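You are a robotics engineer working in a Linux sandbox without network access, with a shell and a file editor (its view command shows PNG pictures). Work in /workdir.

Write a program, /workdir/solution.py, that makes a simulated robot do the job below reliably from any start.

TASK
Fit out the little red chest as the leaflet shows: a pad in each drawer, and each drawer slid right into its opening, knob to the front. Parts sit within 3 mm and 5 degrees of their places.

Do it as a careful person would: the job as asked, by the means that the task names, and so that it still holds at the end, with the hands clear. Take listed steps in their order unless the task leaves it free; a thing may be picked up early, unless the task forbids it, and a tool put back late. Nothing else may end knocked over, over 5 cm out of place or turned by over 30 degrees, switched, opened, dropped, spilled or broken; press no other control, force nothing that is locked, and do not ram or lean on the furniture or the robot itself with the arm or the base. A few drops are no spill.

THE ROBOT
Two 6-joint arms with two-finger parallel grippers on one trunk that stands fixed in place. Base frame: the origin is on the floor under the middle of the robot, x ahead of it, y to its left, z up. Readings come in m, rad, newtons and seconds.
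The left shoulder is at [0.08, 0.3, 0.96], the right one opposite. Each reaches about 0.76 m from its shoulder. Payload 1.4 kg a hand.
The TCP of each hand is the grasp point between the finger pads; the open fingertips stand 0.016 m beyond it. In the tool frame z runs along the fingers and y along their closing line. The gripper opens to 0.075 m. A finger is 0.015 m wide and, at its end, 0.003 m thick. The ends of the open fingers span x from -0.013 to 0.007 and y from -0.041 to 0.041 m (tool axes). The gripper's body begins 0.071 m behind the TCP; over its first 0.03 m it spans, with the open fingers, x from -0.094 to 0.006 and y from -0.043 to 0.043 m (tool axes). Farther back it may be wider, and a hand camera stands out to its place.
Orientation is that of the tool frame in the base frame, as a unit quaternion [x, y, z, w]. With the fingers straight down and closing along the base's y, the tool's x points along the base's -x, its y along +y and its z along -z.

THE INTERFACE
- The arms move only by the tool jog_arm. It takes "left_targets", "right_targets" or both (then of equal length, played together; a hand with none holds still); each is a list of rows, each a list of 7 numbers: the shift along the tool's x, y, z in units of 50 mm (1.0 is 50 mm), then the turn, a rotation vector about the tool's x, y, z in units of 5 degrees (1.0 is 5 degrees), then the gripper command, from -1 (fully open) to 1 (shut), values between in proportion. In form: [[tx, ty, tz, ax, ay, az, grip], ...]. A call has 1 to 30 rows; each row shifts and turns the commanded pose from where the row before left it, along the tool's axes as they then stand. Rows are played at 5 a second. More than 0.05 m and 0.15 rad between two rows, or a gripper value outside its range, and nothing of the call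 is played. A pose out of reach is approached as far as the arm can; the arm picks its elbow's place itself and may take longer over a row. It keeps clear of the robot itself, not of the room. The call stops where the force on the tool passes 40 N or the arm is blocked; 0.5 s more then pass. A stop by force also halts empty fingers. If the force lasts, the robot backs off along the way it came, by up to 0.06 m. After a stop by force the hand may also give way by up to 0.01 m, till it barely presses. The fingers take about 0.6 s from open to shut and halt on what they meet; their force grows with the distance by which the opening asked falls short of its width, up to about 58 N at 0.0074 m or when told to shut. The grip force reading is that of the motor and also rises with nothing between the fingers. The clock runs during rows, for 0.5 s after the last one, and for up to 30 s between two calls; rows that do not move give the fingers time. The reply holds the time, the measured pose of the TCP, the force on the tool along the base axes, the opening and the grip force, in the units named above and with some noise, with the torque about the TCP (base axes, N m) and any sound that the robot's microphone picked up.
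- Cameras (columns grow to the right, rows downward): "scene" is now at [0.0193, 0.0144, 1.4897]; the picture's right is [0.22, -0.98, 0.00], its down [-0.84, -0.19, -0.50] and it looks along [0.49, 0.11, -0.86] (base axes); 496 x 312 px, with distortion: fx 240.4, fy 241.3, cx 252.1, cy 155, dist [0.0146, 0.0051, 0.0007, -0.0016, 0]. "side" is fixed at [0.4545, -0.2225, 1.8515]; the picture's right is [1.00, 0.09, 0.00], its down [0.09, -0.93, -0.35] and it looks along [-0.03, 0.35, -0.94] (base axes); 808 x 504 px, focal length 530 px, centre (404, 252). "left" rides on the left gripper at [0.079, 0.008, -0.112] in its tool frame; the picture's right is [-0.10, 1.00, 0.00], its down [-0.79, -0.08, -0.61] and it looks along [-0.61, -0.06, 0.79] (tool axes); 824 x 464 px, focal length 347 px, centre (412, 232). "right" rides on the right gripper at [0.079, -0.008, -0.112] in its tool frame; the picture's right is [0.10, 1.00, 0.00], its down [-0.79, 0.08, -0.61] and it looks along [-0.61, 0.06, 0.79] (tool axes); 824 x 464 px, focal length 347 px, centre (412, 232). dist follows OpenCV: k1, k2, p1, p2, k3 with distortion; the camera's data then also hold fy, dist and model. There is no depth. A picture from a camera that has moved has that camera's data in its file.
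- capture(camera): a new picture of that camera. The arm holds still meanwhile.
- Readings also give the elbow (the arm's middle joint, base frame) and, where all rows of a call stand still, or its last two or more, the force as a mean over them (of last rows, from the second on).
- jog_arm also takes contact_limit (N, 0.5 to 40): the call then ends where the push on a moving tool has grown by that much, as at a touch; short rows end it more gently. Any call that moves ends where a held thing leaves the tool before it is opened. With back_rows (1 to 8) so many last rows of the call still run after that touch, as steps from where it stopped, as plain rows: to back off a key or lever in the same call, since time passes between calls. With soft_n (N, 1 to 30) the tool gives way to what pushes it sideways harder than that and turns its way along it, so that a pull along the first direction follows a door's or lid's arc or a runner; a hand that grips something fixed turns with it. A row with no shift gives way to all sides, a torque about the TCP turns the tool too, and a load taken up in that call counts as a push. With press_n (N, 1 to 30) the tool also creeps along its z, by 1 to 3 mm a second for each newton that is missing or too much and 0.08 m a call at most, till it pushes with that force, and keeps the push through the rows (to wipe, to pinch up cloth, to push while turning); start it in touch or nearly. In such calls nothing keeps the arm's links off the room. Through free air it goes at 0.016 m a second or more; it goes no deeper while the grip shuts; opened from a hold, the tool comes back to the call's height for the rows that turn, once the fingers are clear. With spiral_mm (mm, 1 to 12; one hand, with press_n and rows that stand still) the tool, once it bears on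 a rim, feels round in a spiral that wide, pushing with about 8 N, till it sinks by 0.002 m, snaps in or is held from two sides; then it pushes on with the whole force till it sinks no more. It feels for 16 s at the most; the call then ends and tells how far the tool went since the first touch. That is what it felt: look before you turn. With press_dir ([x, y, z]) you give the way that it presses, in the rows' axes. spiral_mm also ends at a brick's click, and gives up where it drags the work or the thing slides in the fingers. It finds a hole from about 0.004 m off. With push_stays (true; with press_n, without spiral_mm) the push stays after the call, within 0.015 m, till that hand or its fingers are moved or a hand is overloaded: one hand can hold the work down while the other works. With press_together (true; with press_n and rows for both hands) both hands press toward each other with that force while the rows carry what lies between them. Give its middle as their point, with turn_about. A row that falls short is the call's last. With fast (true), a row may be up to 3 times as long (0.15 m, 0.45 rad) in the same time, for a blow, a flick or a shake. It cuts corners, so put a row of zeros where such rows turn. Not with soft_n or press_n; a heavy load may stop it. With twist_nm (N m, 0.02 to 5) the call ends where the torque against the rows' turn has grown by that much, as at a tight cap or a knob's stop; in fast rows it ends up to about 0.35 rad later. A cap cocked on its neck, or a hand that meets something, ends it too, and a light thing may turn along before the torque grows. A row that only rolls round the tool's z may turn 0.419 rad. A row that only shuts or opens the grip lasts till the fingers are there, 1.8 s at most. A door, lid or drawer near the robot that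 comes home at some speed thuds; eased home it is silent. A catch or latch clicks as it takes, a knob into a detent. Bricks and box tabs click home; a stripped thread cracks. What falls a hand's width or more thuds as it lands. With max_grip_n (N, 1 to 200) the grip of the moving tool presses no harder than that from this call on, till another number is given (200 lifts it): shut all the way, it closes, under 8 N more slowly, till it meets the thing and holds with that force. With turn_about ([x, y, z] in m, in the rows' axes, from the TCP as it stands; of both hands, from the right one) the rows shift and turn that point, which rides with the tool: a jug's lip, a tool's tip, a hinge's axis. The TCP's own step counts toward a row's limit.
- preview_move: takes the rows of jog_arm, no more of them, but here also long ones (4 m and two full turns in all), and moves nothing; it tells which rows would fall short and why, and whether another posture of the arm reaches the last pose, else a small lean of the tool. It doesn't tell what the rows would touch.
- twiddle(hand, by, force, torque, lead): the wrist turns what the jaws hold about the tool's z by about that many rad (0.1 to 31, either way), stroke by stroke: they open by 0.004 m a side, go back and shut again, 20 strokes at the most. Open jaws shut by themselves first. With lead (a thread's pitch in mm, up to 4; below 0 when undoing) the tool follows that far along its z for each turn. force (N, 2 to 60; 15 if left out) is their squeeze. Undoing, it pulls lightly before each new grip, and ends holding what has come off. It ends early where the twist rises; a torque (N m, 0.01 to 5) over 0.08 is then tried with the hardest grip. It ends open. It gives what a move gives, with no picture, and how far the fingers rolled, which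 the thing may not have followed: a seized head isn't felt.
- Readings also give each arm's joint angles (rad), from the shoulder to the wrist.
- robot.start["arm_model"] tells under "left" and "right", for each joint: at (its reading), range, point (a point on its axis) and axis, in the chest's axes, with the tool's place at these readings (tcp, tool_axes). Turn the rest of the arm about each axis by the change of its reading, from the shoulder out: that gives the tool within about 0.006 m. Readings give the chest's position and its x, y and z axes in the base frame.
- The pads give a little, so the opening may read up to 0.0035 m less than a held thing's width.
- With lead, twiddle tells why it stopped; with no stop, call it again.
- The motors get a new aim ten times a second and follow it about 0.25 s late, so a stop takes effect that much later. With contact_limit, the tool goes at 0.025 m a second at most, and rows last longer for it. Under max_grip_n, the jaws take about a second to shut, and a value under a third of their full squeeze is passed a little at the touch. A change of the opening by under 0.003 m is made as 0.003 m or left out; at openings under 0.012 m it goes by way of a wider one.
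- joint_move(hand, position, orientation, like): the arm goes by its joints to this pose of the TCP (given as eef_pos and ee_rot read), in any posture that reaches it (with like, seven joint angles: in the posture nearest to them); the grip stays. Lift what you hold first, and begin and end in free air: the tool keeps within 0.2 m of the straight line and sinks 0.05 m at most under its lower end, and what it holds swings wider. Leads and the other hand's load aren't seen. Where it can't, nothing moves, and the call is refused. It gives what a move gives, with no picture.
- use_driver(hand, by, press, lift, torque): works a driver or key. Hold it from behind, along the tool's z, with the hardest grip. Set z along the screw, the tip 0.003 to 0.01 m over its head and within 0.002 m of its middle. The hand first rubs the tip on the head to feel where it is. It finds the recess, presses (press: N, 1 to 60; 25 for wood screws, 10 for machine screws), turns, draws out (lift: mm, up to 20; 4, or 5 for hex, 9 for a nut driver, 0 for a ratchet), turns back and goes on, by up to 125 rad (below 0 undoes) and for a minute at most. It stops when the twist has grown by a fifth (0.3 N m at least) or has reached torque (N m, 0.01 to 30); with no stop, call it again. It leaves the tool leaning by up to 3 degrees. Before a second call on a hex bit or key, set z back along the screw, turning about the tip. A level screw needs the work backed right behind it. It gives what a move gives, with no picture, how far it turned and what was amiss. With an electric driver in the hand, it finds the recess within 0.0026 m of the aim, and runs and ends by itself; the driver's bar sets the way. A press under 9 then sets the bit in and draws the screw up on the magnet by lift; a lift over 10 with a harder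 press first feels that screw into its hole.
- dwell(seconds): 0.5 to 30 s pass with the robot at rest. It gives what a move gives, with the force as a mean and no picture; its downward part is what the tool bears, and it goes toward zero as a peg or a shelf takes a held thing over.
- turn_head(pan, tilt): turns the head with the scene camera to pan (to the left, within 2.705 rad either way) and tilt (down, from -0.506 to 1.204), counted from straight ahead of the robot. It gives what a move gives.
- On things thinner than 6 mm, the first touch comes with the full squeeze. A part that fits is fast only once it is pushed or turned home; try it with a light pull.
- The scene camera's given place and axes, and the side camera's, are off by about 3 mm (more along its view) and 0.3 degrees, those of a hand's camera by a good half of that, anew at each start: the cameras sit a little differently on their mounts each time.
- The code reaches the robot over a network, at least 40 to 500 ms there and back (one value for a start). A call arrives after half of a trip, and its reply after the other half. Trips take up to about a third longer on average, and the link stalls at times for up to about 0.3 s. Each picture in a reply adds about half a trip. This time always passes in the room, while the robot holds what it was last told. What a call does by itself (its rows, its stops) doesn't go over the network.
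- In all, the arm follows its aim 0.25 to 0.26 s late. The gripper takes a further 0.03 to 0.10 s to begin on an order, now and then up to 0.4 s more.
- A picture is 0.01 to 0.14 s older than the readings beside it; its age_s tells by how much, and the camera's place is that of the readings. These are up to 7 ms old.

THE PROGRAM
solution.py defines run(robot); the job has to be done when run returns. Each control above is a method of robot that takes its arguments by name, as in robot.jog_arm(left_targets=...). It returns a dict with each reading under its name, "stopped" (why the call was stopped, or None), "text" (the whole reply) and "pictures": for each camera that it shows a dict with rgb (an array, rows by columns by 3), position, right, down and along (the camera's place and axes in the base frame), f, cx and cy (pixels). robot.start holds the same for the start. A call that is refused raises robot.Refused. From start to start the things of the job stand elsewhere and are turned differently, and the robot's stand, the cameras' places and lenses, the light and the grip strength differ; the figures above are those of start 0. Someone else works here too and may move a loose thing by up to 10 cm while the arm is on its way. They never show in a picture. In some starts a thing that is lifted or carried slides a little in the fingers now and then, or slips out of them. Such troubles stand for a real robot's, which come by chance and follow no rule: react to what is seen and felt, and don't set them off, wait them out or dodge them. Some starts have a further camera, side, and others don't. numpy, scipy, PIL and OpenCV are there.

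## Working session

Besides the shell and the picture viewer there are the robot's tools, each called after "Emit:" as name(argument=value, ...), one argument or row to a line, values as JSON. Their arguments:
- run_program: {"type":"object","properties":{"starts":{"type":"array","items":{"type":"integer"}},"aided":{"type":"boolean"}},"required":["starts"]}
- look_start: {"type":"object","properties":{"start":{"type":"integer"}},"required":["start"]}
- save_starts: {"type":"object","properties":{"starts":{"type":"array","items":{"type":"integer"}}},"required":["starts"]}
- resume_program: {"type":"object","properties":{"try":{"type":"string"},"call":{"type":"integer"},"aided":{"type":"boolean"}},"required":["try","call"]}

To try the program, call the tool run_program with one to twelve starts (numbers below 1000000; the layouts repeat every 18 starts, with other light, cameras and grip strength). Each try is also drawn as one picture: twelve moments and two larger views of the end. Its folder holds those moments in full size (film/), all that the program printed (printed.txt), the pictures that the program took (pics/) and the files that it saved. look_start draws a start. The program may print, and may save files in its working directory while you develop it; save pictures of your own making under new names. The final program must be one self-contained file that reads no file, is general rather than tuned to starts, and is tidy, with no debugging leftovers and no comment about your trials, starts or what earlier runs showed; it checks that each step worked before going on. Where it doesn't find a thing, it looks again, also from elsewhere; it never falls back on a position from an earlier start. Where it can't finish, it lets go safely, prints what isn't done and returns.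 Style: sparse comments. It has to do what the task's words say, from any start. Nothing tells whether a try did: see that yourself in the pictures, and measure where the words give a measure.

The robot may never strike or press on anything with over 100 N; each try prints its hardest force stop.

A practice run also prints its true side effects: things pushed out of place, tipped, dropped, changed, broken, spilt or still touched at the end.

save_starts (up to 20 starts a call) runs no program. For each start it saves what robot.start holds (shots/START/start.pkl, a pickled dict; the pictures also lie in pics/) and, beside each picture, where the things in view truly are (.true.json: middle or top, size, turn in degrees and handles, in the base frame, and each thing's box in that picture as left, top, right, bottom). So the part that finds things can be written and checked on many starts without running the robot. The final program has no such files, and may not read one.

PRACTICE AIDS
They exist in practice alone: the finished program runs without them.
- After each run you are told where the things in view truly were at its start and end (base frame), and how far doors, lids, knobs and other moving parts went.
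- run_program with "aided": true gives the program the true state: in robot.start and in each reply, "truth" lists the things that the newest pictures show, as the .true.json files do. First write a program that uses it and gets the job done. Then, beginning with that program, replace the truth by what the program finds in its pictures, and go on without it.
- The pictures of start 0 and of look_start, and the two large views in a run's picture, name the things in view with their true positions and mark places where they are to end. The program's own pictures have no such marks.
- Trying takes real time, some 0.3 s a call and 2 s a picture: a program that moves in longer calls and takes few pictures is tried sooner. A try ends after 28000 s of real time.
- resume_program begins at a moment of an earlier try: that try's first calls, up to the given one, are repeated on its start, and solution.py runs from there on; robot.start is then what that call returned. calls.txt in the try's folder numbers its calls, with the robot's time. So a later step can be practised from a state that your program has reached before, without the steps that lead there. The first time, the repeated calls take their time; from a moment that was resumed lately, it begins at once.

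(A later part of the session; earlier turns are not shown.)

```bash
cd /workdir; cat src/c_view.py
```

```text
# ---------------------------------------------------------------- pictures

# One finger, with y counted outward from its inner face, and the gripper's body (tool frame).
FINGER = np.array([[3, 0, 16], [-9, 0, 16], [3, 2, 16], [-9, 2, 16], [-23, 0, 1], [-54, 0, -43],
                   [-60, 0, -67], [3, 25, -50], [3, 26, -67], [4, 0, -67], [-50, 25, -60]]) / 1000
BODY = grid((-0.094, 0.004), (-0.045, 0.045), (-0.0605, -0.1))
BEAM = grid((-0.05, 0.157), (-0.412, 0.412), (0.8, 0.89))


class View:
    """A picture with its colours taken relative to the table's grey."""

    def __init__(self, picture, camera, solids, spot, grey=np.full(3, 140.0)):
        self.move(camera)
        self.f = np.array([picture["f"], picture.get("fy", picture["f"])])
        self.centre = np.array([picture["cx"], picture["cy"]]) - 0.5
        rgb = np.asarray(picture["rgb"])[..., :3].astype(np.float32)
        if picture.get("dist") is not None:
            K = np.array([[self.f[0], 0, self.centre[0]], [0, self.f[1], self.centre[1]], [0, 0, 1]])
            rgb = cv2.undistort(rgb, K, np.asarray(picture["dist"], float))
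        self.size = rgb.shape[:2]
        self.open = self.beside(solids, 2)
        self.grey = self.table_grey(rgb, spot, np.log(grey * np.sqrt(140 / grey.mean())))
        self.rgb = rgb / self.grey
        self.maps = {}

    def move(self, camera):
        self.T, self.origin = camera, camera[:3, 3]

    def beside(self, solids, margin=0):
        """Mask of the pixels that none of these convex solids covers."""
        hidden = np.zeros(self.size, np.uint8)
        for points in solids:
            outline = np.round(np.clip(self.project(points), -9999, 9999)).astype(np.int32)
            cv2.fillConvexPoly(hidden, cv2.convexHull(outline), 1)
        return 1 - cv2.dilate(hidden, np.ones((2 * margin + 1,) * 2, np.uint8)).astype(np.float32)

    def project(self, points):
        local = (points - self.origin) @ self.T[:3, :3]
        return local[..., :2] / np.maximum(local[..., 2:], 0.005) * self.f + self.centre

    def rays(self, pixels):
        xy = (pixels - self.centre) / self.f
        return np.concatenate([xy, np.ones_like(xy[..., :1])], -1) @ self.T[:3, :3].T

    @staticmethod
    def sample(image, pixels):
        count = pixels.size // 2
        rows = np.zeros((count // 1000 + 1, 1000, 2), np.float32)
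        rows.reshape(-1, 2)[:count] = np.clip(pixels.reshape(-1, 2), -9, 9999)
        values = cv2.remap(image, rows, None, cv2.INTER_LINEAR)
        return values.reshape((-1,) + image.shape[2:])[:count].reshape(pixels.shape[:-1] + image.shape[2:])

    def table_grey(self, rgb, spot, usual):
        steps = np.linspace(-0.16, 0.16, 40)
        pixels = self.project(grid(steps + spot[0], steps + spot[1], [TABLE]))
        logs = np.log(self.sample(rgb, pixels)[self.sample(self.open, pixels) > 0.99] + 1)
        middle = usual
        for width in (0.13, 0.1, 0.08, 0.08):
            off = logs - middle
            light = off.sum(1) / 3
            weight = np.exp(-(light / 0.35) ** 2 - ((off - light[:, None]) ** 2).sum(1) / width ** 2)
            middle = (weight @ logs + 15 * usual) / (weight.sum() + 15)
        return np.exp(middle).astype(np.float32)

    def likeness(self, colour):
        """Picture of how much each pixel looks like that colour, from 0 to 1."""
        if not self.maps:
            rgb = cv2.GaussianBlur(self.rgb, (0, 0), 0.6)
            light = rgb.mean(2)
            tint = (rgb - light[..., None]) / (light[..., None] + 0.15)
            self.maps["base"] = light, tint, np.linalg.norm(tint, axis=2)
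        if colour not in self.maps:
            light, tint, strength = self.maps["base"]

            def ramp(value, zero, one):
                return np.clip((value - zero) / (one - zero), 0, 1)

            if colour == "table":
                like = ramp(light, 0.35, 0.55) * ramp(light, 1.45, 1.2) * ramp(strength, 0.075, 0.04)
            elif colour == "black":
                like = ramp(light, 0.62, 0.42) * ramp(strength, 0.25, 0.12)
            elif colour == "lining":
                like = ramp(light, 1.0, 1.3) * ramp(strength, 0.16, 0.07)
            else:
                hue = np.mean(COLOURS[colour], 0).astype(np.float32)
                hue -= hue.mean()
                along = tint @ (hue / np.linalg.norm(hue))
                pure = along - 1.3 * np.sqrt(np.maximum(strength ** 2 - along ** 2, 0))
                if colour == "cream":
                    like = ramp(pure, 0.02, 0.07) * ramp(along, 0.36, 0.26) * ramp(light, 0.5, 1.0)
                else:
                    full = {"red": 0.3, "gold": 0.4, "yellow": 0.19, "purple": 0.08}.get(colour, 0.14)
                    like = ramp(pure, 0.15 * full, full)
            self.maps[colour] = like.astype(np.float32)
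        return self.maps[colour]


def tones(rgb):
    light = rgb.mean(-1, keepdims=True) + 0.15
    return np.log(light[..., 0]), (rgb + 0.15 - light) / light


def edge_matches(view, items, reach):
    """Samples of the first item's edges, with the shifts (px) at which the picture shows such an edge."""
    shape, T = SHAPES[items[0][0]], items[0][1]
    points = apply(T, shape.edge)
    pixels = view.project(points)
    along = view.project(points + 0.001 * shape.edge_along @ T[:3, :3].T) - pixels
    along /= np.linalg.norm(along, axis=1, keepdims=True) + 1e-9
    normal = along[:, ::-1] * (1, -1)
    beside = pixels[:, None] + np.array([[-1.5], [-0.3], [0.3], [1.5]]) * normal[:, None]
    drawn = cast(view.origin, view.rays(beside).reshape(-1, 3), items)[1].reshape(-1, 4, 3)
    keep = (view.sample(view.open, beside).min(1) > 0.99) & (abs(drawn[:, 1] - drawn[:, 2]).max(1) > 0.06)
    keep &= (abs(drawn[:, 0] - drawn[:, 3]).max(1) > 0.06)
    keep &= cast(view.origin, points - view.origin, items)[0] > 0.998
    points, pixels, normal, along, drawn = (a[keep] for a in (points, pixels, normal, along, drawn))

    steps = np.arange(-reach - 2.25, reach + 2.5, 0.5)
    line = pixels[:, None] + steps[:, None] * normal[:, None]
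    shown = sum(view.sample(view.rgb, line + t * along[:, None]) for t in (-2, -1, 0, 1, 2)) / 5
    slope = np.linalg.norm(shown[:, 3:] + shown[:, 2:-1] - shown[:, 1:-2] - shown[:, :-3], axis=2)
    before, peak, after = slope[:, 1:-3], slope[:, 2:-2], slope[:, 3:-1]
    light, tint = tones(shown)
    wanted_light, wanted_tint = tones(drawn[:, [0, 3]])
    slack = 0.025 + 0.38 * np.linalg.norm(wanted_tint, axis=2).max(1, keepdims=True) + 0.06 * np.exp(-light)
    misfit = 0.0
    for i, part in enumerate((slice(0, -7), slice(7, None))):
        misfit += ((tint[:, part] - wanted_tint[:, i, None]) ** 2).sum(2) / slack[:, part] ** 2
        misfit += (light[:, part] - wanted_light[:, i, None]) ** 2 / 1.45 ** 2
    tone, wanted = (np.dstack([a, 10 * b]) for a, b in ((light, tint), (wanted_light, wanted_tint)))
    wanted = np.diff(wanted, axis=1)
    size = np.linalg.norm(wanted, axis=2) + 1e-9
    step = np.maximum(((tone[:, 7:] - tone[:, :-7]) * wanted).sum(2) / size, 1e-9)
    sharpness = peak / np.exp(light[:, 3:-4]) + 1e-9
    strength = 1 / (1 + misfit ** 2) / (1 + ((0.18 + 0.12 * size) / step) ** 2) / (1 + (0.135 / sharpness) ** 2)
    strength *= (peak > before) & (peak >= after) & (view.sample(view.open, line)[:, 3:-4] > 0.99)
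    shifts = steps[3:-4] + 0.25 + 0.25 * (after - before) / np.maximum(2 * peak - before - after, 1e-9)
    best = np.argsort(-strength, axis=1)[:, :2 + reach // 5]
    return points, normal, np.take_along_axis(shifts, best, 1), np.take_along_axis(strength, best, 1)


ROUGH = (0.008, 0.008, 0.006, 0.04, 0.04, 0.08)
NEAR = (0.003, 0.003, 0.003, 0.025, 0.025, 0.03)
LEVEL = (0.006, 0.006, 0.001, 0.005, 0.005, 0.08)
GRIPPED = (0.0008, 0.001, 0.001, 0.02, 0.008, 0.008)
SLIPPED = (0.0015, 0.006, 0.006, 0.12, 0.015, 0.015)
DRAWN = (0.0008, 0.008, 0.0008, 0.008, 0.003, 0.008)
GUESSES = np.random.default_rng(0).normal(size=(2500, 6)) * np.linspace(0, 1.2, 2500)[:, None]
SCANS = np.vstack([np.kron(np.linspace(-2.7, 2.7, 37)[:, None], np.eye(6)), 0.4 * GUESSES[::5]])


def fit(view, thing, start, others, spread):
    """Pose at which the thing's edges lie on the picture's, the share of them that do, and its scatter.

    spread tells how far off the start may be, along and about the thing's own axes.
    """
    T, middle = start, shift(z=SHAPES[thing.kind].height / 2)
    stiffness = np.diag(1 / np.square(spread))
    scale = view.f[0] / np.linalg.norm(start[:3, 3] - view.origin)
    wide = int(np.clip(2.5 * scale * max(spread[:3]), 6, 45))
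    for reach, guesses, widths in ((wide, GUESSES, (3, 2.2, 1.6, 1.2)), (wide, SCANS, (2.5, 1.8, 1.2)),
                                   (8, 0.3 * GUESSES[::5], (2, 1.4, 1.0)), (3, GUESSES[:1], (1.0, 0.7, 0.6))):
        points, normal, shifts, strength = edge_matches(view, thing.items(T) + others, reach)
        if len(points) < 15:
            return T, 0.0, np.array(spread)
        frame = T @ middle
        axes, pixels = frame[:3, :3].T, view.project(points)
        moves = list(axes) + [np.cross(a, points - frame[:3, 3]) for a in axes]
        J = np.stack([((view.project(points + 1e-4 * m) - pixels) * normal).sum(1) for m in moves], 1) / 1e-4
        drift = to_vector(inv(start @ middle) @ frame)

        def votes(changes, width, part=slice(None)):
            misses = (shifts[part] - (changes @ J[part].T)[..., None]).astype(np.float32) / width
            return strength[part] * np.exp(-0.5 * np.minimum(misses ** 2, 50))

        changes = guesses * spread
        changes = changes[np.argsort(-votes(changes, 3.5, slice(0, None, 3)).max(2).sum(1))[:16]]
        for width in np.repeat(widths, 2):
            vote = votes(changes, width)
            total = vote.sum(2)
            target = (vote * shifts).sum(2) / (total + 1e-9)
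            weight = total / (total + 0.3) / (0.8 + width) ** 2
            certainty = (J.T * weight[:, None]) @ J + stiffness
            changes = np.linalg.solve(certainty, ((weight * target) @ J - stiffness @ drift)[..., None])[..., 0]
        best = np.argmax(vote.max(2).sum(1) - 0.5 * (((changes + drift) / spread) ** 2).sum(1))
        T = frame @ from_vector(changes[best]) @ inv(middle)
    support = np.mean(total[best] / (total[best] + 0.1))
    return T, support, np.sqrt(np.diag(np.linalg.inv(certainty[best])))


def refit(view, thing, start, others, narrow, wide):
    """A fit close to the start, unless one farther off is clearly better."""
    close = fit(view, thing, start, others, narrow)
    far = fit(view, thing, close[0], others, wide)
    return far if far[1] > max(close[1] + 0.07, 0.4) else close


# ---------------------------------------------------------------- searching a picture

LEAFLET_LEAN = 0.44
LEAFLET_SIZE = (0.42, 0.293)


def box_probes(half, low, high):
    """Points on a box's sides, and just outside its outline, each with the way it must face."""
    sides, outside = [], []
    for axis, s in itertools.product((0, 1), (-1, 1)):
        normal = s * np.eye(3)[axis]
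        for t in np.linspace(-0.8, 0.8, 5):
            foot = normal * half[axis] + t * half[1 - axis] * np.eye(3)[1 - axis]
            sides += [np.r_[foot + UP * (low + (high - low) * h), normal] for h in (0.25, 0.75)]
            outside += [np.r_[foot + 0.006 * normal, normal],
                        np.r_[foot + 0.006 * normal + UP * high, -normal]]
    return np.array(sides), np.array(outside)


def upward(points):
    return np.hstack([points, np.tile(UP, (len(points), 1))])


def probes(kind):
    """Groups of (colour, weight, points) that tell whether a thing stands at a place."""
    if kind == "leaflet":
        def board(u, v):
            return upward(apply(rx(np.pi / 2 - LEAFLET_LEAN), grid(u, v, [0.0])))
        red = np.vstack([board(np.linspace(0.09, 0.17, 4), np.linspace(0.04, 0.085, 3)),
                         board(np.linspace(-0.185, -0.135, 3), np.linspace(0.155, 0.195, 3))])
        white = np.vstack([board(np.linspace(-0.2, 0.2, 12), [0.008]), board([-0.11, 0.06, 0.2], [0.04, 0.08]),
                           board(np.linspace(0.08, 0.2, 4), [0.27])])
        return [("red", 0.5, red), ("red", -0.5, white), ("lining", 0.5, white),
                ("lining", -0.5, upward(grid(np.linspace(-0.2, 0.2, 12), [-0.012], [0.0])))]
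    shape = SHAPES[kind]
    (w, d), h = shape.half, shape.height
    sides, outside = box_probes(shape.half, 0.016 * (kind == "chest"), h)
    top = upward(grid(np.linspace(-w, w, 4) * 0.8, np.linspace(-d, d, 6) * 0.85, [h]))
    if kind in DRAWERS:
        rim = upward(np.vstack([grid((0.0015 - w, w - 0.0015), np.linspace(-d, d, 8) * 0.9, [h]),
                                grid(np.linspace(-w, w, 5) * 0.9, (0.0015 - d, d - 0.0015), [h])]))
        inner = top * (0.7, 0.8, 1, 1, 1, 1)
        return [(kind, 1.0, np.vstack([rim, sides])), (kind, -0.6, inner), (kind, -0.5, outside),
                ("table", 0.15, outside), ("lining", 0.2, inner)]
    colour = "red" if kind == "chest" else kind
    return [(colour, 0.75, np.vstack([top, sides])), (colour, -0.6, outside), ("table", 0.35, outside)]


PROBES = {kind: probes(kind) for kind in ("chest", "leaflet", *DRAWERS, *PADS)}


def rate(view, kind, places, visible):
    """How well the picture shows the thing at each place (x, y, yaw)."""
    c, s = np.cos(places[:, 2:]), np.sin(places[:, 2:])
    total = np.zeros(len(places))
    for colour, weight, probe in PROBES[kind]:
        x, y, z, nx, ny, nz = probe.T
        points = np.stack([c * x - s * y + places[:, :1], s * x + c * y + places[:, 1:2], z + TABLE + 0 * c], -1)
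        sight = view.origin - points
        facing = (c * nx - s * ny) * sight[..., 0] + (s * nx + c * ny) * sight[..., 1] + nz * sight[..., 2]
        facing = np.clip(3 * facing / np.linalg.norm(sight, axis=-1), 0, 1)
        pixels = view.project(points)
        seen = facing * view.sample(visible, pixels)
        count = np.maximum(seen.sum(1), (0.55 if weight > 0 else 0.2) * facing.sum(1) + 1e-6)
        total += weight * (seen * view.sample(view.likeness(colour), pixels)).sum(1) / count
    return total


def search(view, kind, spots, visible, count):
    """The best places for the thing among the spots (x, y), as (score, pose), best first."""
    colour, _, probe = PROBES[kind][0]
    shown = view.likeness(colour) * visible
    if kind == "leaflet":
        yaws = np.arange(0, 2 * np.pi, 0.15)
    else:
        ring = np.vstack([grid(*[np.linspace(-0.6, 0.6, 7) * SHAPES[kind].half.max()] * 2, [0.0])])
        around = np.c_[spots, np.full(len(spots), TABLE + SHAPES[kind].height)][:, None] + ring
        spots = spots[view.sample(shown, view.project(around)).mean(1) > (0.04 if kind in DRAWERS else 0.2)]
        yaws = np.arange(0, np.pi, np.pi / 10)
    if not len(spots):
        return []
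    places = np.array([(x, y, yaw) for x, y in spots for yaw in yaws])
    scores = np.concatenate([rate(view, kind, part, visible)
                             for part in np.array_split(places, len(places) // 2000 + 1)])
    found = []
    steps = grid(*[(-1, 0, 1)] * 3) * (1, 1, 4 if kind == "leaflet" else 20)
    while len(found) < count and scores.max() > 0.25:
        best = places[scores.argmax()]
        scores[(np.linalg.norm(places[:, :2] - best[:2], axis=1) < 0.03)
               & (abs(np.sin(places[:, 2] - best[2])) < 0.7)] = 0
        for size in (0.005, 0.005, 0.003, 0.002, 0.001):
            rated = rate(view, kind, best + size * steps, visible)
            best = best + size * steps[rated.argmax()]
        found.append((rated.max(), on_table(*best)))
    return sorted(found, key=lambda f: -f[0])


def knob_lead(view, drawer, others):
    """How much more the picture speaks for the knob at the drawer's front than at its back."""
    def evidence(T):
        points = apply(T, grid((-0.003, 0, 0.003), (-0.0585, -0.0555), (0.0195,)))
        pixels = view.project(points)
        seen = cast(view.origin, points - view.origin, drawer.items(T) + others)[0] > 0.97
        return np.mean(seen * view.sample(view.open, pixels) * (view.sample(view.likeness("gold"), pixels) - 0.2))

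    return evidence(drawer.T) - evidence(turned(drawer.T))


def lodgings():
    """Poses of a pad in a drawer's frame: seated, then caught on the rim at an end or a side."""
    found = [shift(z=0.003)]
    for quarter in range(4):
        wall, half = ((0.042, 0.0415), (0.025, 0.0245))[quarter % 2]
        tilt, over = grid(np.linspace(0, 0.8, 9), np.linspace(0.002, half, 6)).T
        over, tilt = (a[(2 * half - over) * np.sin(tilt) < 0.03] for a in (over, tilt))
        turn = rz(quarter * np.pi / 2)
        found += list(turn @ shift(0, wall, 0.03) @ rx(tilt) @ shift(y=over - half) @ inv(turn))
    return np.array(found)


LODGINGS = lodgings()
SEATED = LODGINGS[0]


def lodging(view, drawer, kind):
    """How a pad of that kind lies in the drawer, by its outline in the picture; None if there is none."""
    spots = grid(np.arange(-0.06, 0.06, 0.002), np.arange(-0.09, 0.09, 0.002), [0.03])
    rays = apply(drawer.T, spots) - view.origin
    pixels = view.project(rays + view.origin)
    seen = view.sample(view.open, pixels)
    walls = cast(view.origin, rays, [(drawer.kind, drawer.T)])[0]
    covered = [(abs(spots[:, :2]) < (0.0245, 0.0415)).all(1)]
    covered += [cast(view.origin, rays, [(kind, T)])[0] < walls for T in drawer.T @ LODGINGS[1:]]
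    scores = np.array(covered) @ (seen * (view.sample(view.likeness(kind), pixels) - 0.45)) / (covered[0] @ seen + 1)
    note('    lodging %.2f' % scores[0], scores[1:].argmax() + 1, '%.2f' % scores[1:].max(), 'seen %.2f' % (covered[0] @ seen / covered[0].sum()))
    scores[0] += 0.06
    return LODGINGS[scores.argmax()] if scores.max() > 0.0 else None


def locate(view, thing, spots, visible, others, spread):
    """The thing's pose, if the picture shows it at one of the spots."""
    best, found = 0.85, None
    for score, start in search(view, thing.kind, spots, visible, 5):
        T, support, _ = fit(view, thing, start if thing.last is None else facing(start, thing.last), others, spread)
        if score + support > best:
            best, found = score + support, T
    return found
```

```bash
cd /workdir; cat src/d_arm.py src/e_world.py
```

```text
# ---------------------------------------------------------------- arms

UPPER, FORE, FORE_BEND, WRIST, HAND, HAND_OFFSET = 0.264, 0.2522, 0.2403, 0.074, 0.1662, 0.0446
LOW = np.array([-2.58, -1.536, 0.36, -1.536, 0.035, -2.059])
HIGH = np.array([2.58, 2.059, 3.054, 1.536, 3.107, 2.059])
PARK = np.array([-1.15, -0.1, 1.85, 1.3, np.pi / 2, 0.0])
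WIDEST, GRIP_N = 0.075, 10
FAST, STEADY, SLOW, CREEP = 0.03, 0.018, 0.008, 0.002


class Trouble(Exception):
    """A step went otherwise than planned; the table has to be looked at anew."""


def tool(yaw, lean, side=0.0):
    """Fingers down with the camera looking along yaw; lean points them that way, side to its left."""
    return rz(yaw) @ rx(side) @ ry(np.pi - lean)


def camera_pose(picture):
    u, _, v = np.linalg.svd(np.c_[picture["right"], picture["down"], picture["along"]])
    return pose(u @ v, picture["position"])


def finger_balls():
    balls = []
    for z in (15, 8, 1, -8, -18, -28, -39, -50):
        far = np.interp(z, (-67, -43, 1, 16), (-60, -54, -23, -9))
        thick = np.interp(z, (-50, -5, 16), (25, 9, 2))
        balls += [(2, 1, z, 1), (2, thick - 1, z, 1), (far + 1, 1, z, 1), (far / 2, 0.8 * thick - 1, z, 1)]
    return np.array(balls) / 1000


FINGER_BALLS = finger_balls()
HAND_BALLS = np.vstack([grid((-82, -57, -32, -7), (-31, 0, 31), (-78,), (13,)),
                        grid((-44.6,), (0,), (-120, -166), (38,)), grid((30, 55), (0,), (-124,), (14,)),
                        [(80, 0, -114, 22), (90, 0, -128, 22)]]) / 1000


def hand_balls(opening):
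    finger = FINGER_BALLS + (0, opening / 2, 0, 0)
    return np.vstack([finger, finger * (1, -1, 1, 1), HAND_BALLS])


def placed(T, balls):
    points = apply(T.astype(np.float32), balls[:, :3].astype(np.float32))
    return np.concatenate([points, np.broadcast_to(balls[:, 3:], points.shape[:-1] + (1,))], -1, dtype=np.float32)


class Arm:
    """An arm in the head camera's map. Its joint offsets are learnt from what its camera sees."""

    def __init__(self, robot, name):
        self.robot, self.name, self.side = robot, name, SIDE[name]
        self.base = np.array([0.06, 0.3 * self.side, 0.96])
        self.offset = np.zeros(9)
        self.doubt = np.diag(np.square([0.01, 0.018, 0.025, 0.045, 0.035, 0.055, 0.005, 0.005, 0.002]))
        self.read(robot.start)
        self.aim, self.heading, self.trim = self.q.copy(), np.zeros(6), np.zeros((2, 6))
        self.span, self.load, self.held = WIDEST, None, None
        self.lens, self.grey = robot.start["pictures"][name], np.full(3, 140.0)
        self.mount = inv(self.pose) @ camera_pose(self.lens)

    def read(self, reply):
        self.q = np.delete(reply[self.name + "_joint angles"], 2)
        self.opening = reply[self.name + "_opening"]

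    def chain(self, q, offset):
        """Poses of the elbow, the wrist and the tool."""
        a, b, c, d, e, f = np.moveaxis(q + offset[:6], -1, 0)
        elbow = shift(*(self.base + offset[6:])) @ rz(-self.side * a) @ shift(0.02) @ ry(b) @ shift(z=UPPER) @ ry(c)
        wrist = elbow @ ry(-FORE_BEND) @ shift(z=FORE) @ ry(FORE_BEND + d)
        hand = wrist @ shift(z=WRIST) @ rx(self.side * (np.pi / 2 - e)) @ rz(-self.side * f)
        return elbow, wrist, hand @ shift(HAND_OFFSET, 0, HAND)

    def forward(self, q):
        return self.chain(q, self.offset)[2]

    @property
    def pose(self):
        return self.forward(self.q)

    def joints(self, T):
        """Joint readings for tool poses, and the slack left to the limits (below 0: out of reach)."""
        x, y, z = np.moveaxis((T @ (-HAND_OFFSET, 0, -HAND, 1))[..., :3] - self.base - self.offset[6:], -1, 0)
        yaw = np.arctan2(y, x)
        A = rz(-yaw) @ T
        pitch = np.arctan2(A[..., 0, 2], A[..., 2, 2]) % (2 * np.pi)
        side = -np.arcsin(np.clip(A[..., 1, 2], -1, 1))
        roll = np.arctan2(A[..., 1, 0], A[..., 1, 1])
        r, z = np.hypot(x, y) - 0.02 - WRIST * np.sin(pitch), z - WRIST * np.cos(pitch)
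        bend = np.arccos(np.clip((r * r + z * z - UPPER ** 2 - FORE ** 2) / (2 * UPPER * FORE), -1, 1))
        lift = np.arctan2(r, z) - np.arctan2(FORE * np.sin(bend), UPPER + FORE * np.cos(bend))
        q = np.stack([-self.side * yaw, lift, bend + FORE_BEND, pitch - lift - bend - FORE_BEND,
                      np.pi / 2 - self.side * side, -self.side * roll], -1) - self.offset[:6]
        return q, np.minimum((q - LOW) * (1, 1, 0.25, 1, 1, 1), HIGH - q).min(-1) - 0.02

    def nearest(self, T):
        return np.clip(self.joints(T)[0], LOW + (0.04, 0.04, 0.2, 0.04, 0.04, 0.04), HIGH - 0.04)

    def carried(self, T):
        """The load as items, with the tool at T."""
        return self.load.squeezed(self.opening).items(T @ self.held) if self.load else []

    def solids(self):
        """Convex solids that cover the arm, as another camera sees it."""
        elbow, wrist, _ = (T[:3, 3] for T in self.chain(self.q, self.offset))
        cube, balls = grid(*[(-1, 1)] * 3), placed(self.pose, hand_balls(self.opening))
        links = [np.vstack([a + 0.06 * cube, b + 0.06 * cube]) for a, b in ((self.base, elbow), (elbow, wrist))]
        links.append((balls[:, None, :3] + (balls[:, None, 3:] + 0.008) * cube).reshape(-1, 3))
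        return links + [corners(*item, 0.008) for item in self.carried(self.pose)]

    def balls(self, q, opening):
        """Balls (x, y, z, radius) that fill the hand and the forearm."""
        elbow, wrist, hand = self.chain(q, self.offset)
        forearm = grid([0], [0], (0.13, 0.19, FORE), [0.036])
        return np.concatenate([placed(hand, hand_balls(opening)), placed(elbow @ ry(-FORE_BEND), forearm)], -2)

    def friction(self, q, heading):
        """How far the command has to lead each joint to move it that way."""
        reach = UPPER * np.sin(q[1]) + FORE * np.sin(q[1] + q[2] - FORE_BEND)
        band = np.array([0.0035, 0.002 + 0.024 * max(reach, 0.2), 0.0065, 0.004, 0.0045, 0.004])
        return heading * band + np.where(heading > 0, *self.trim)

    def play(self, aims, free):
        poses = self.chain(np.vstack([self.aim, aims]), np.zeros(9))[2]
        rows = to_vector(inv(poses[:-1]) @ poses[1:]) / np.repeat((0.05, np.radians(5)), 3)
        rows = np.c_[rows, np.full(len(rows), 1 - 2 * self.span / WIDEST)]
        for first in range(0, len(rows), 30):
            reply = self.robot.jog_arm(**{self.name + "_targets": rows[first:first + 30].tolist()},
                                       max_grip_n=GRIP_N)
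            self.read(reply)
            self.aim = aims[first:first + 30][-1]
            if reply["stopped"] or free and gap(self.forward(self.aim), self.pose)[0] > 0.035:
                self.aim = self.q.copy()
                raise Trouble(f"the {self.name} arm was stopped: {reply['stopped']}")

    def follow(self, corners, pace, free=True):
        """Move the joints through these corners, the tool going pace metres a row."""
        aims, aim, last = [], self.aim, self.q
        asked = np.zeros(6, bool)
        for corner in corners:
            samples = self.forward(np.linspace(last, corner, 9))
            way, angle = gap(samples[:-1], samples[1:])
            count = int(max(8 * way.max() / pace, 8 * angle.max() / min(0.1, 8 * pace),
                            abs(corner - last).max() / min(0.08, 8 * pace))) + 1
            moving = abs(corner - last) > 0.0008
            self.heading = np.where(moving, np.sign(corner - last), self.heading)
            asked |= moving
            for q in np.linspace(last, corner, count + 1)[1:]:
                aim = np.where(asked, q + self.friction(q, self.heading), aim)
                aims.append(aim)
            last = corner
        self.play(np.array(aims + aims[-1:] * (pace > SLOW)), free)
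        if free:
            J = to_vector(inv(self.pose) @ self.forward(self.q + 1e-4 * np.eye(6))) * np.repeat((1e4, 1e3), 3)
            miss = self.aim - self.q - self.friction(last, self.heading)
            miss = np.linalg.solve(J @ J.T + 0.1 ** 2 * np.eye(6), J @ J.T @ miss).clip(-0.008, 0.008) * asked
            self.trim = np.clip(self.trim + 0.55 * miss * [self.heading > 0, self.heading < 0], -0.02, 0.02)

    def line(self, poses, pace, free=True):
        """Move the tool straight from pose to pose."""
        path, last = [], self.pose
        for T in poses:
            way, angle = gap(last, T)
            step = to_vector(inv(last) @ T)
            count = int(max(way / max(2 * pace, 0.01), angle / 0.1)) + 1
            path += [last @ from_vector(step * (i + 1) / count) for i in range(count)]
            last = T
        q, slack = self.joints(np.array(path))
        if slack.min() < -0.015:
            raise Trouble(f"out of the {self.name} arm's reach")
        self.follow(q, pace, free)

    def settle(self, T, within=0.001):
        for _ in range(4):
            way, angle = gap(self.pose, T)
            if way < within and angle < 8 * within:
                break
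            self.line([T], SLOW)

    def grip(self, span):
        self.span = span
        for _ in range(6):
            before = self.opening
            with contextlib.suppress(Trouble):
                self.play(np.tile(self.aim, (2, 1)), False)
            if abs(self.opening - span) < 0.001 or abs(self.opening - before) < 0.0005:
                break

    def park(self):
        """End a move to the parking place by its joints, which also sets the command anew."""
        T = self.chain(PARK, np.zeros(9))[2]
        turn = Rotation.from_matrix(T[:3, :3]).as_quat().tolist()
        self.read(self.robot.joint_move(hand=self.name, position=T[:3, 3].tolist(), orientation=turn,
                                        like=np.insert(PARK, 2, 0.0).tolist()))
        self.aim = PARK.copy()

    def view(self, picture, T, opening):
        fingers = [(FINGER + (0, opening / 2, 0)) * (1, s, 1) for s in (1, -1)]
        return View(picture, T @ self.mount, [apply(T, solid) for solid in [BODY] + fingers], T[:2, 3], self.grey)

    def look(self):
        for _ in range(3):
            picture = self.robot.capture(camera=self.name)["pictures"][self.name]
            if gap(camera_pose(picture), self.chain(self.q, np.zeros(9))[2] @ self.mount)[0] < 0.0015:
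                break
            self.read(self.robot.dwell(seconds=0.5))
        view = self.view(picture, self.pose, self.opening)
        self.grey = view.grey
        return view

    @functools.lru_cache(maxsize=None)
    def window(self, opening):
        """A view in the tool's frame, and how far each pixel is clear of the fingers and the border."""
        view = self.view(self.lens, pose(), opening)
        inner = cv2.distanceTransform(np.pad(view.open, 1).astype(np.uint8), cv2.DIST_L2, 3)[1:-1, 1:-1]
        return view, np.minimum(inner / 45, 1)

    def learn(self, seen, mapped, scatter):
        """Correct the joint offsets by a thing that stands on the table; returns its pose after that."""
        def place(offset):
            T = self.chain(self.q, offset)[2] @ relative
            return np.r_[T[:3, 3] - mapped[:3, 3], rotvec(T @ inv(mapped))]

        relative = inv(self.pose) @ seen
        miss = place(self.offset)
        H = np.stack([place(self.offset + 1e-4 * step) - miss for step in np.eye(9)], 1) / 1e-4
        noise = np.hypot((0.003, 0.003, 0.001, 0.006, 0.006, 0.03), 1.5 * scatter)
        self.doubt += np.diag([0.002 ** 2] * 6 + [0.0005 ** 2] * 3)
        for shifted in ([0, 1, 5], [2, 3, 4]):
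            if miss @ np.linalg.solve(H @ self.doubt @ H.T + np.diag(noise ** 2), miss) > 5.5 ** 2:
                noise[shifted] = 1.0
        gain = self.doubt @ H.T @ np.linalg.inv(H @ self.doubt @ H.T + np.diag(noise ** 2))
        self.offset, self.doubt = self.offset - gain @ miss, self.doubt - gain @ H @ self.doubt
        return self.pose @ relative


# ---------------------------------------------------------------- the table and what is on it

STEP = 0.01
GROUND = grid(np.arange(80) * STEP + 0.1, np.arange(160) * STEP - 0.8)
WITHIN_REACH = np.hypot(GROUND[:, 0] - 0.06, abs(GROUND[:, 1]) - 0.3) < 0.85


def home(cell):
    return shift(CELL_X * (-1, 1)[cell % 2], FRONT + 0.045, CELL_Z[cell // 2])


def corners(kind, T, margin=0.0):
    if kind == "leaflet":
        w, h = LEAFLET_SIZE
        board = apply(rx(np.pi / 2 - LEAFLET_LEAN), grid((-w / 2, w / 2), (0, h), [0.0]))
        return apply(T, np.vstack([board, grid((-w / 2, w / 2), [0.193], [0.0])]))
    return apply(T, grid(*zip(SHAPES[kind].lo.min(0) - margin, SHAPES[kind].hi.max(0) + margin)))


@functools.lru_cache(maxsize=None)
def outline(kind):
    """Small balls round a thing's sides."""
    (w, d), h = SHAPES[kind].half - 0.003, SHAPES[kind].height - 0.003
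    heights = np.linspace(0.003, h, 4 if kind == "chest" else 2)
    balls = [grid((-w, w), np.linspace(-d, d, 7), heights, [0.003]),
             grid(np.linspace(-w, w, int(w / 0.007))[1:-1], (-d, d), heights, [0.003])]
    return np.vstack(balls + [[(0, -0.054, 0.015, 0.007)]] * (kind in DRAWERS))


def box_distance(balls, T, half):
    """Least distance of each row of balls from a box."""
    top = T[2, 3] + abs(T[2, :3]) @ half
    low = (balls[..., 2] - balls[..., 3]).reshape(-1, balls.shape[-2]).min(0) < top + 0.04
    balls = balls[..., low, :]
    out = abs((balls[..., :3] - T[:3, 3].astype(np.float32)) @ T[:3, :3].astype(np.float32)) - np.float32(half)
    x, y, z = np.moveaxis(np.maximum(out, 0), -1, 0)
    return (np.sqrt(x * x + y * y + z * z) - balls[..., 3]).min(-1, initial=0.04)


class Thing:
    """A thing of the job, with what is inside it; T is None while it is held or its place is unknown."""

    def __init__(self, kind, last=None):
        self.kind, self.inside, self.T, self.last = kind, [], None, last

    def seated(self):
        return bool(self.inside) and np.allclose(self.inside[0][1], SEATED)

    def lose(self):
        self.last, self.T = self.T, None

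    def squeezed(self, width):
        return Thing((self.kind, round(width, 4))) if self.kind in PADS else self

    def items(self, T=None):
        T = self.T if T is None else T
        return [(self.kind, T)] + [(kind, T @ place) for kind, place in self.inside]

    def distance(self, balls):
        found = []
        for kind, T in self.items():
            shape = SHAPES[kind]
            if kind == self.kind or kind in DRAWERS:
                found.append(box_distance(balls, T @ shift(z=shape.height / 2), np.r_[shape.half, shape.height / 2]))
            if kind in DRAWERS:
                found.append(box_distance(balls, T @ shift(0, -0.0525, 0.015), np.array([0.006, 0.0075, 0.006])))
        return np.min(found, 0)


class World:
    """Where the leaflet, the chest and the loose parts are, and where the table top is bare."""

    def __init__(self):
        self.leaflet = self.ground = self.bare = None
        self.chest, self.drawers = Thing("chest"), [Thing(kind) for kind in DRAWERS]
        self.parts = self.drawers + [Thing(kind) for kind in PADS]
        self.out = []

    def set_in(self, cell, out):
        """Note that this cell's drawer is in the chest and stands out by so much."""
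        self.out[cell:cell + 1] = [out]
        self.parts = [part for part in self.parts if part is not self.drawers[cell]]
        self.chest.inside = [item for i, out in enumerate(self.out)
                             for item in self.drawers[i].items(home(i) @ shift(y=-out))]

    def things(self, *but):
        return [thing for thing in [self.chest] + self.parts if thing.T is not None and thing not in but]

    def items(self, *but):
        return [item for thing in self.things(*but) for item in thing.items()]

    def spots(self):
        keep = WITHIN_REACH.copy()
        if self.leaflet is not None:
            local = apply(inv(self.leaflet), np.c_[GROUND, np.zeros(len(GROUND))])
            keep &= (local[:, 1] < -0.015) | (abs(local[:, 0]) > 0.225)
        if self.ground is not None:
            keep &= cv2.dilate(self.bare, np.ones((9, 9), np.uint8)).ravel() > 0
        return GROUND[keep]

    def map_ground(self, view):
        """Find how far each spot lies inside the bare table top; the job's things count as bare."""
        light, tint = tones(cv2.GaussianBlur(view.rgb, (0, 0), 0.7))
        bare = (np.linalg.norm(tint, axis=2) < 0.035) & (light > -0.55) & (light < 0.4)
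        bare = np.maximum(bare * view.open, 1 - view.beside([corners(*item, 0.008) for item in self.items()], 2))
        bare = view.sample(bare, view.project(np.c_[GROUND, np.full(len(GROUND), TABLE)])) > 0.7
        bare = bare.reshape(80, 160).astype(np.uint8)
        cells = np.round((np.vstack([corners(*item) for item in self.items()])[:, :2] - GROUND[0]) / STEP)
        known = cv2.fillConvexPoly(np.zeros_like(bare), cv2.convexHull(cells[:, ::-1].astype(np.int32)), 1)
        bare = cv2.morphologyEx(bare | known, cv2.MORPH_OPEN, np.ones((5, 5), np.uint8)) | known
        labels = cv2.connectedComponents(bare, connectivity=4)[1]
        bare = (labels == labels[known > 0][0]) & (cv2.distanceTransform(1 - known, cv2.DIST_L2, 5) * STEP < 0.14)
        self.ground = np.maximum(cv2.distanceTransform(bare.astype(np.uint8), cv2.DIST_L2, 5) * STEP, 0.03 * known)
        self.ground = self.ground.astype(np.float32)
        self.bare = cv2.dilate(np.float32(self.ground > 0), np.ones((7, 7), np.uint8))

    def footing(self, kind, places):
        """How far inside the bare table top a thing would stand at these places."""
        cells = (corners(kind, places)[..., :2] - GROUND[0]) / STEP
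        return View.sample(self.ground, cells[..., ::-1]).min(-1)

    def room(self, balls):
        """Distance of each row of balls from the robot's beam and from the leaflet."""
        found = box_distance(balls, shift(0.05, 0, 0.85), np.array([0.115, 0.42, 0.05]))
        if self.leaflet is not None:
            board = self.leaflet @ rx(np.pi / 2 - LEAFLET_LEAN) @ shift(0, LEAFLET_SIZE[1] / 2, -0.04)
            found = np.minimum(found, box_distance(balls, board, np.r_[np.divide(LEAFLET_SIZE, 2), 0.04] + 0.008))
        return found

    def headroom(self, balls):
        """Height of each row of balls over the table, or over what may lie beyond its bare part."""
        height = balls[..., 2] - balls[..., 3] - TABLE
        if self.ground is not None:
            cells = (balls[..., :2] - GROUND[0]) / STEP
            height = height - 0.05 * (1 - View.sample(self.bare, cells[..., ::-1]))
        return height.min(-1)

    def clearance(self, balls, *but):
        return np.min([self.room(balls)] + [thing.distance(balls) for thing in self.things(*but)], 0)
```

```bash
cd /workdir; cat src/f_motions.py src/g_observer.py
```

```text
# ---------------------------------------------------------------- the hand's paths round the things

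SHUT = 0.002
PUSH_HEIGHT, PUSH_STEP, FOOT_RADIUS = 0.026, (0.04, 0.6), 0.076
TIP = shift(0.003, 0, -0.016)


def grasp_pose(tips, end, lean, back):
    """The tool in a part's frame: fingers on its long sides, the camera facing that end of it."""
    sin, cos = np.sin(lean), np.cos(lean)
    at = shift(0, -end * (back + 0.010 * sin + 0.003 * cos), tips + 0.016 * cos + 0.003 * sin)
    return at @ tool(end * np.pi / 2, lean)


def grasp_poses(tips, *styles):
    return np.array([grasp_pose(tips, end, *style) for end in (1, -1) for style in styles + ((-0.3, -0.02),)])


GRASPS = {**dict.fromkeys(DRAWERS, grasp_poses(0.007, (0.55, 0.03), (0.75, 0.03), (0.3, 0.03),
                                               (0.3, 0), (0.55, 0), (0, 0))),
          **dict.fromkeys(PADS, grasp_poses(0.0125, (0.3, 0), (0.55, 0), (0, 0),
                                            (0.3, 0.02), (0.55, 0.02), (0.8, 0.02)))}
GRASP_COSTS = np.tile(np.r_[0.03 * np.arange(6), 0.4], 2)
OPENING = {**dict.fromkeys(DRAWERS, 0.072), **dict.fromkeys(PADS, 0.066)}
SLIDING_GRASPS = 2


def descent(T):
    return np.stack([raised(T, 0.035), T], -3)


def filling(end):
    """A pad's poses in its drawer's frame: one end dips in and finds its wall, then the other follows."""
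    inside, depth, pitch = np.array([(0.01, -0.018, 0.2), (0.01, 0.008, 0.2), (-0.005, 0.008, 0.2),
                                     (-0.007, 0.006, 0)]).T
    return shift(0, end * (0.042 - inside), 0.030 - depth) @ rx(-end * pitch) @ shift(y=-end * 0.0415)


FILLINGS = np.array([filling(end) @ rz(yaw) for end in (1, -1) for yaw in (0, np.pi)])


def tamping(place):
    """The fingertips' way in a drawer's frame, from the raised part of a pad that lies there to its seat."""
    rise = place[2, :2] + place[:2, 3]
    spot = np.r_[rise / abs(rise).max() * (0.012, 0.026), 0.022]
    start, seat = apply(place, spot)[0], apply(SEATED, spot)[0]
    beyond = seat - np.r_[0.007 * rise / np.linalg.norm(rise), 0]
    return pose(p=np.array([start + 0.025 * UP, start - 0.003 * UP, np.r_[beyond[:2], start[2] - 0.008],
                            beyond - 0.006 * UP]))


def sliding(cell, side):
    """A drawer's poses in the chest's frame: a lower corner enters first and settles into the cell's."""
    wall, depth, floor, yaw, pitch = np.array([
        (0.005, -0.022, 0.006, 0.13, 0.12), (0.005, -0.008, 0.005, 0.13, 0.12), (0.005, 0.005, 0.005, 0.13, 0.12),
        (0.001, 0.005, -0.001, 0.13, 0.12), (-0.0015, 0.009, -0.001, 0.13, 0.1), (-0.001, 0.015, -0.001, 0.04, 0.05),
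        (0.0, 0.026, 0.0, 0, 0.01), (0.0007, 0.053, 0.0005, 0, 0)]).T
    corner = home(cell) @ shift(side * (CELL_HALF - wall), depth - 0.045, floor)
    return corner @ rz(side * yaw) @ rx(pitch) @ shift(-side * 0.028, -0.045)


SLIDINGS = np.array([[sliding(cell, side) for side in (1, -1)] for cell in range(4)])


def poking(cell, out):
    """The tool's poses in the chest's frame as the edge of the shut fingers pushes a knob home."""
    fingers = tool(np.pi / 2, np.array([[0.6], [0.78]])) @ shift(0.016, 0, -0.0085)
    return home(cell) @ shift(0, np.array([-out - 0.014, 0.006]) - 0.060, 0.015) @ fingers


def pointing(yaw, lean, roll):
    """The tool with the tip of its shut fingers at the origin."""
    return tool(yaw, lean) @ rz(roll) @ TIP


def drag_hands(top, rim):
    """Tool poses in a part's frame with the fingertips at the height top and the rest clear of its rim."""
    styles = grid(np.arange(12) * np.pi / 6, (0.3, 0.6, 0.9, 1.15), np.arange(8) * np.pi / 4)
    hands = raised(pointing(*styles.T), top + 0.001)
    x, y, z, r = np.moveaxis(placed(hands, hand_balls(SHUT)), -1, 0)
    floor = np.where((abs(x) < 0.018) & (abs(y) < 0.034), top - 0.006, rim + 0.004)
    return hands[(z - r > floor).all(1)]


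def push_hands():
    """Tool poses that touch the plane x = 0 with the fingertips alone."""
    styles = grid((0, 0.6, -0.6, 1.15, -1.15), (0.3, 0.55, 0.85), (0, 0.8, -0.8, 1.6, -1.6, 2.4, -2.4, np.pi))
    hands = raised(pointing(*styles.T), PUSH_HEIGHT)
    x, _, z, r = np.moveaxis(placed(hands, hand_balls(SHUT)), -1, 0)
    low, high = (np.where(part, x + r, -1).max(1) for part in (z < 0.04, (z > 0.06) & (z - r < 0.103)))
    return (shift(-low) @ hands)[(high < low - 0.005) & ((z - r).min(1) > 0.018)]


def hook_hands():
    """Tool poses that reach over the chest and touch the top edge of the plane x = 0 from beyond it."""
    turns = pointing(*grid(np.pi + np.array((0, 0.4, -0.4, 0.8, -0.8)), (0.55, 0.68), [0]).T)
    return shift(-0.021 * turns[:, 0, 2] / turns[:, 2, 2] - 0.005 * abs(turns[:, 0, 1]), 0, 0.07) @ turns


def push_strokes():
    """Places on the chest's faces to push at, how it then moves (vx, vy, turn), and the cost with each hand."""
    frames, twists, costs = [], [], []
    for face in range(4):
        yaw, (depth, width) = face * np.pi / 2, np.roll(SHAPES["chest"].half, face)
        front = face == 1
        for aside, slant in ((0, 0), (1, 0), (1, 0.45), (-1, 0), (-1, -0.45))[:1 if front else 5]:
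            frames.append(rz(yaw) @ shift(-depth, aside * (width - 0.013)))
            force = rz(yaw + slant)[:2, 0]
            turn = (frames[-1][0, 3] * force[1] - frames[-1][1, 3] * force[0]) / FOOT_RADIUS ** 2
            twists.append(np.r_[force, turn] / np.hypot(1 / PUSH_STEP[0], turn / PUSH_STEP[1]))
            costs.append(np.where(HOOKED, np.inf if aside else 0.2, np.inf if front else 0.0))
    return np.array(frames), np.array(twists), np.array(costs)


PUSH_HANDS = np.concatenate([push_hands(), hook_hands()])
HOOKED = PUSH_HANDS[:, 2, 3] > 0.06
PUSH_FRAMES, PUSH_TWISTS, PUSH_COSTS = push_strokes()


def pushed(twist, share):
    vx, vy, turn = np.moveaxis(twist * np.asarray(share)[..., None], -1, 0)
    return rz(turn / 2) @ shift(vx * np.sinc(turn / 2 / np.pi), vy * np.sinc(turn / 2 / np.pi)) @ rz(turn / 2)


# ---------------------------------------------------------------- getting about and looking

HEAD = ((0.0, 1.05), (0.55, 1.0), (-0.55, 1.0), (0.0, 0.8))
STANDS = grid(np.arange(-0.04, 0.13, 0.02), (0, -0.04, 0.04, -0.08, 0.08), (0.02, 0.04, 0.06, 0.09, 0.13),
              (0, -0.25, 0.25))
MOUTHS = np.vstack([apply(home(cell), grid((-0.012, 0, 0.012), [-0.045], (0.012, 0.02))) for cell in range(4)])
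CROSS = np.vstack([grid([0], [FRONT], np.linspace(0.025, 0.08, 8)), grid(np.linspace(-0.05, 0.05, 12), [FRONT], [0.0535])])


class Observer:
    """Keeps the map of the table, and moves the hands through it."""

    def __init__(self, robot):
        self.robot, self.world = robot, World()
        self.arms, self.busy = [Arm(robot, name) for name in SIDE], None
        self.front_known = False
        self.random, self.setbacks = np.random.default_rng(0), 0

    def whim(self, shape):
        """Small random costs, so that what has failed isn't tried the same way again."""
        return self.random.uniform(0, 0.12 * min(self.setbacks, 4), shape)

    def space(self, arm, q):
        """Clearance of the arm and its load at each row of joint readings."""
        balls = arm.balls(q, arm.opening)
        if arm.load:
            balls = np.concatenate([balls, placed(arm.forward(q) @ arm.held, outline(arm.load.kind))], -2)
        return np.minimum(self.world.clearance(balls), self.world.headroom(balls))

    def travel(self, arm, goal):
        """Take the arm to these joint readings by a clear way, with its load kept low."""
        if self.busy not in (None, arm):
            self.park(self.busy)
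        self.busy = arm
        ends = arm.forward(np.array([arm.q, goal]))
        routes = []
        for height in TABLE + np.array([0.0, 0.06, 0.08, 0.11, 0.14, 0.19, 0.26, 0.34]):
            first, last = arm.nearest(raised(ends, np.maximum(height - ends[:, 2, 3], 0)))
            middle = arm.forward((first + last) / 2)
            outward = (middle[:3, 3] - arm.base) * (1, 1, 0)
            for share in (0, -0.12, -0.25, -0.4, 0.12, 0.25):
                routes.append([arm.q, first, arm.nearest(pose(p=share * outward) @ middle), last, goal])
        routes = np.array(routes)
        q = np.concatenate([np.linspace(routes[:, i], routes[:, i + 1], n, axis=1)
                            for i, n in enumerate((6, 20, 20, 6))], 1)
        space, poses = np.array([self.space(arm, row) for row in q]), arm.forward(q)
        way, angle = gap(poses[:, :-1], poses[:, 1:])
        wanted = np.minimum(*[space[0, i] + 0.15 * gap(poses, poses[0, i])[0] for i in (0, -1)]).clip(0, 0.028)
        toll = 1 + (np.maximum(wanted - space, 0) / 0.003) ** 2 + 20 * bool(arm.load) * (poses[..., 2, 3] - TABLE)
        cost = ((way + 0.05 * angle) * toll[:, 1:]).sum(1)
        cost[space.min(1) < min(0.006, space[0, 0] - 0.002, space[0, -1] - 0.002)] = np.inf
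        if cost.min() == np.inf:
            raise Trouble(f"no clear way for the {arm.name} arm")
        _, first, middle, last, _ = routes[cost.argmin()]
        for corners in ([first], [middle, last], [goal]):
            if abs(corners[-1] - arm.q).max() > 0.02:
                arm.follow(corners, STEADY if arm.load else FAST)

    def park(self, arm):
        self.travel(arm, PARK)
        arm.park()
        self.busy = None

    def head_view(self, pan, tilt):
        self.robot.turn_head(pan=pan, tilt=tilt)
        picture = self.robot.capture(camera="scene")["pictures"]["scene"]
        return View(picture, camera_pose(picture), [BEAM] + (self.busy.solids() if self.busy else []), (0.45, 0))

    def in_view(self, view, thing):
        """The share of the thing's top that the picture can show."""
        shape = SHAPES[thing.kind]
        points = apply(thing.T, grid(*np.linspace(-shape.half, shape.half, 5).T, [shape.height]))
        clear = cast(view.origin, points - view.origin, self.world.items(thing))[0] > 1
        return np.mean(clear * view.sample(view.open, view.project(points)))

    def review(self, view):
        """Take off the map what the head should see but doesn't."""
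        gone = []
        for thing in self.world.things():
            if self.in_view(view, thing) > 0.7:
                T, support, _ = fit(view, thing, flat(thing.T), self.world.items(thing), LEVEL)
                score = rate(view, thing.kind, np.array([[*T[:2, 3], yaw_of(T)]]), view.open)[0]
                if support + score < 1.1 or np.any(np.array(gap(T, thing.T)) > (0.006, 0.07)):
                    gone.append(thing)
        for thing in gone:
            thing.lose()

    def missing(self):
        loads = [arm.load for arm in self.arms]
        return [thing for thing in [self.world.chest] + self.world.parts if thing.T is None and thing not in loads]

    def find(self, view, spread):
        """Look in this picture for all that is missing from the map."""
        world = self.world
        for thing in self.missing():
            solids = [corners(other.kind, other.T) for other in world.things()]
            if world.leaflet is not None and thing is not world.chest:
                solids.append(corners("leaflet", world.leaflet))
            T = locate(view, thing, world.spots(), view.open * view.beside(solids), world.items(), spread)
            if T is not None:
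                thing.T = flat(T)
                if thing is world.chest and thing.last is not None and gap(T, thing.last)[1] > 0.9:
                    self.front_known = False
                if thing.kind in DRAWERS and knob_lead(view, thing, world.items(thing)) < -0.1:
                    thing.T = turned(thing.T)

    def survey(self):
        """Bring the map up to date, looking from elsewhere for what the head doesn't show at once."""
        world = self.world
        for angles in HEAD:
            view = self.head_view(*angles)
            if world.leaflet is None:
                spots = grid(np.arange(0.4, 1.0, 0.025), np.arange(-0.6, 0.6, 0.025))
                found = search(view, "leaflet", spots, view.open, 2)
                world.leaflet = found[0][1] if found and found[0][0] > 0.45 else None
            if angles == HEAD[0]:
                self.review(view)
                overview = view
            self.find(view, LEVEL)
            if not self.missing():
                break
        if world.ground is None and world.things():
            world.map_ground(overview)
        if self.missing():
            raise Trouble("can't find these parts: " + ", ".join(thing.kind for thing in self.missing()))

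    def viewpoint(self, arm, near, points, hidden_by):
        """Cost and joint readings of the place by the tool pose near that best shows these points."""
        back, aside, up, lean = STANDS.T
        steps = apply(rz(np.arctan2(-near[0, 1], near[1, 1])), np.c_[-back, aside, up])
        poses = pose(p=steps) @ near @ ry(-lean)
        q, slack = arm.joints(poses)
        window, clear = arm.window(round(arm.opening, 2))
        local = apply(inv(poses), points)
        shown = window.sample(clear, window.project(local))
        cost = 1.5 * np.linalg.norm(local.mean(1) - window.origin, axis=1) + 1.2 * gap(poses, near)[0] + abs(lean) / 4
        cost += self.whim(cost.shape)
        best = np.argsort(cost - shown.mean(1) + 9 * (slack < 0.04))[:150]
        best = best[(slack[best] > 0.04) & (self.space(arm, q[best]) > 0.014)][:60]
        for i in best:
            eye = (poses[i] @ arm.mount)[:3, 3]
            cost[i] -= np.mean(shown[i] * (cast(eye, points - eye, hidden_by + arm.carried(poses[i]))[0] > 0.99))
        return min(((cost[i], q[i]) for i in best), key=lambda option: option[0], default=(np.inf, None))

    def measure(self, arm, view, thing):
        """Set the thing's pose, and the arm's offsets, by this picture from the hand."""
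        others = self.world.items(thing) + arm.carried(arm.pose)
        twins = [corners(*item) for item in others if item[0] == thing.kind]
        spots = thing.T[:2, 3] + grid(*[np.linspace(-0.11, 0.11, 23)] * 2)
        found = search(view, thing.kind, spots, view.open * view.beside(twins), 2)
        starts = [thing.T] + [facing(T, thing.T) for _, T in found]
        starts += [pose(thing.T[:3, :3], T[:3, 3]) for T in starts[1:2] if gap(T, thing.T)[1] > 0.15]
        T, support, scatter = max((fit(view, thing, T, others, ROUGH) for T in starts), key=lambda f: f[1])
        if support < 0.65:
            T, support, scatter = refit(view, thing, T, others, NEAR, ROUGH)
        if support < 0.45:
            thing.lose()
            raise Trouble(f"the {thing.kind} part isn't where it was")
        mapped, thing.T = thing.T, arm.learn(T, flat(thing.T), scatter)
        view.move(arm.pose @ arm.mount)
        if np.any(np.array(gap(mapped, thing.T)) > (0.02, 0.25)):
            raise Trouble(f"the {thing.kind} part has moved")

    def inspect(self, arm, thing, near):
        """Measure a thing with the hand close to where it is going to work on it."""
        points = apply(thing.T, SHAPES[thing.kind].edge[::9])
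        cost, q = self.viewpoint(arm, near, points, self.world.items(thing))
        if q is None:
            raise Trouble(f"the {arm.name} hand can't get a look at the {thing.kind} part")
        self.travel(arm, q)
        view = arm.look()
        self.measure(arm, view, thing)
        return view

    def find_front(self):
        """Look at one of the chest's long faces from close by, to tell its front from its back."""
        chest, options = self.world.chest, []
        for arm, T, yaw in itertools.product(self.arms, (chest.T, turned(chest.T)), (0, 0.6, -0.6, 1.0, -1.0)):
            near = T @ shift(0, FRONT, 0.05) @ rz(np.pi / 2 + yaw) @ shift(-0.06) @ tool(0, 0.3)
            points = apply(T, np.vstack([MOUTHS + (0, 0.008, 0), SHAPES["chest"].edge[::40]]))
            options.append((*self.viewpoint(arm, near, points, [("chest", T)] + self.world.items(chest)), arm, T))
        cost, q, arm, T = min(options, key=lambda option: option[0])
        if q is None:
            raise Trouble("no hand can get a look at the chest")
        self.travel(arm, q)
        view, chest.T = arm.look(), turned(T)
        self.measure(arm, view, chest)
        pixels = [view.project(apply(turned(chest.T), points)) for points in (MOUTHS, CROSS)]
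        mouths, cross = (np.log(view.sample(view.rgb, p)[view.sample(view.open, p) > 0.99] + 0.03) for p in pixels)
        contrast = np.median(abs(mouths - np.median(cross, 0)).max(1))
        note('    contrast', contrast, len(mouths), len(cross))
        if contrast > 0.5:
            chest.T = turned(chest.T)
            self.measure(arm, view, chest)
        self.front_known = True
```

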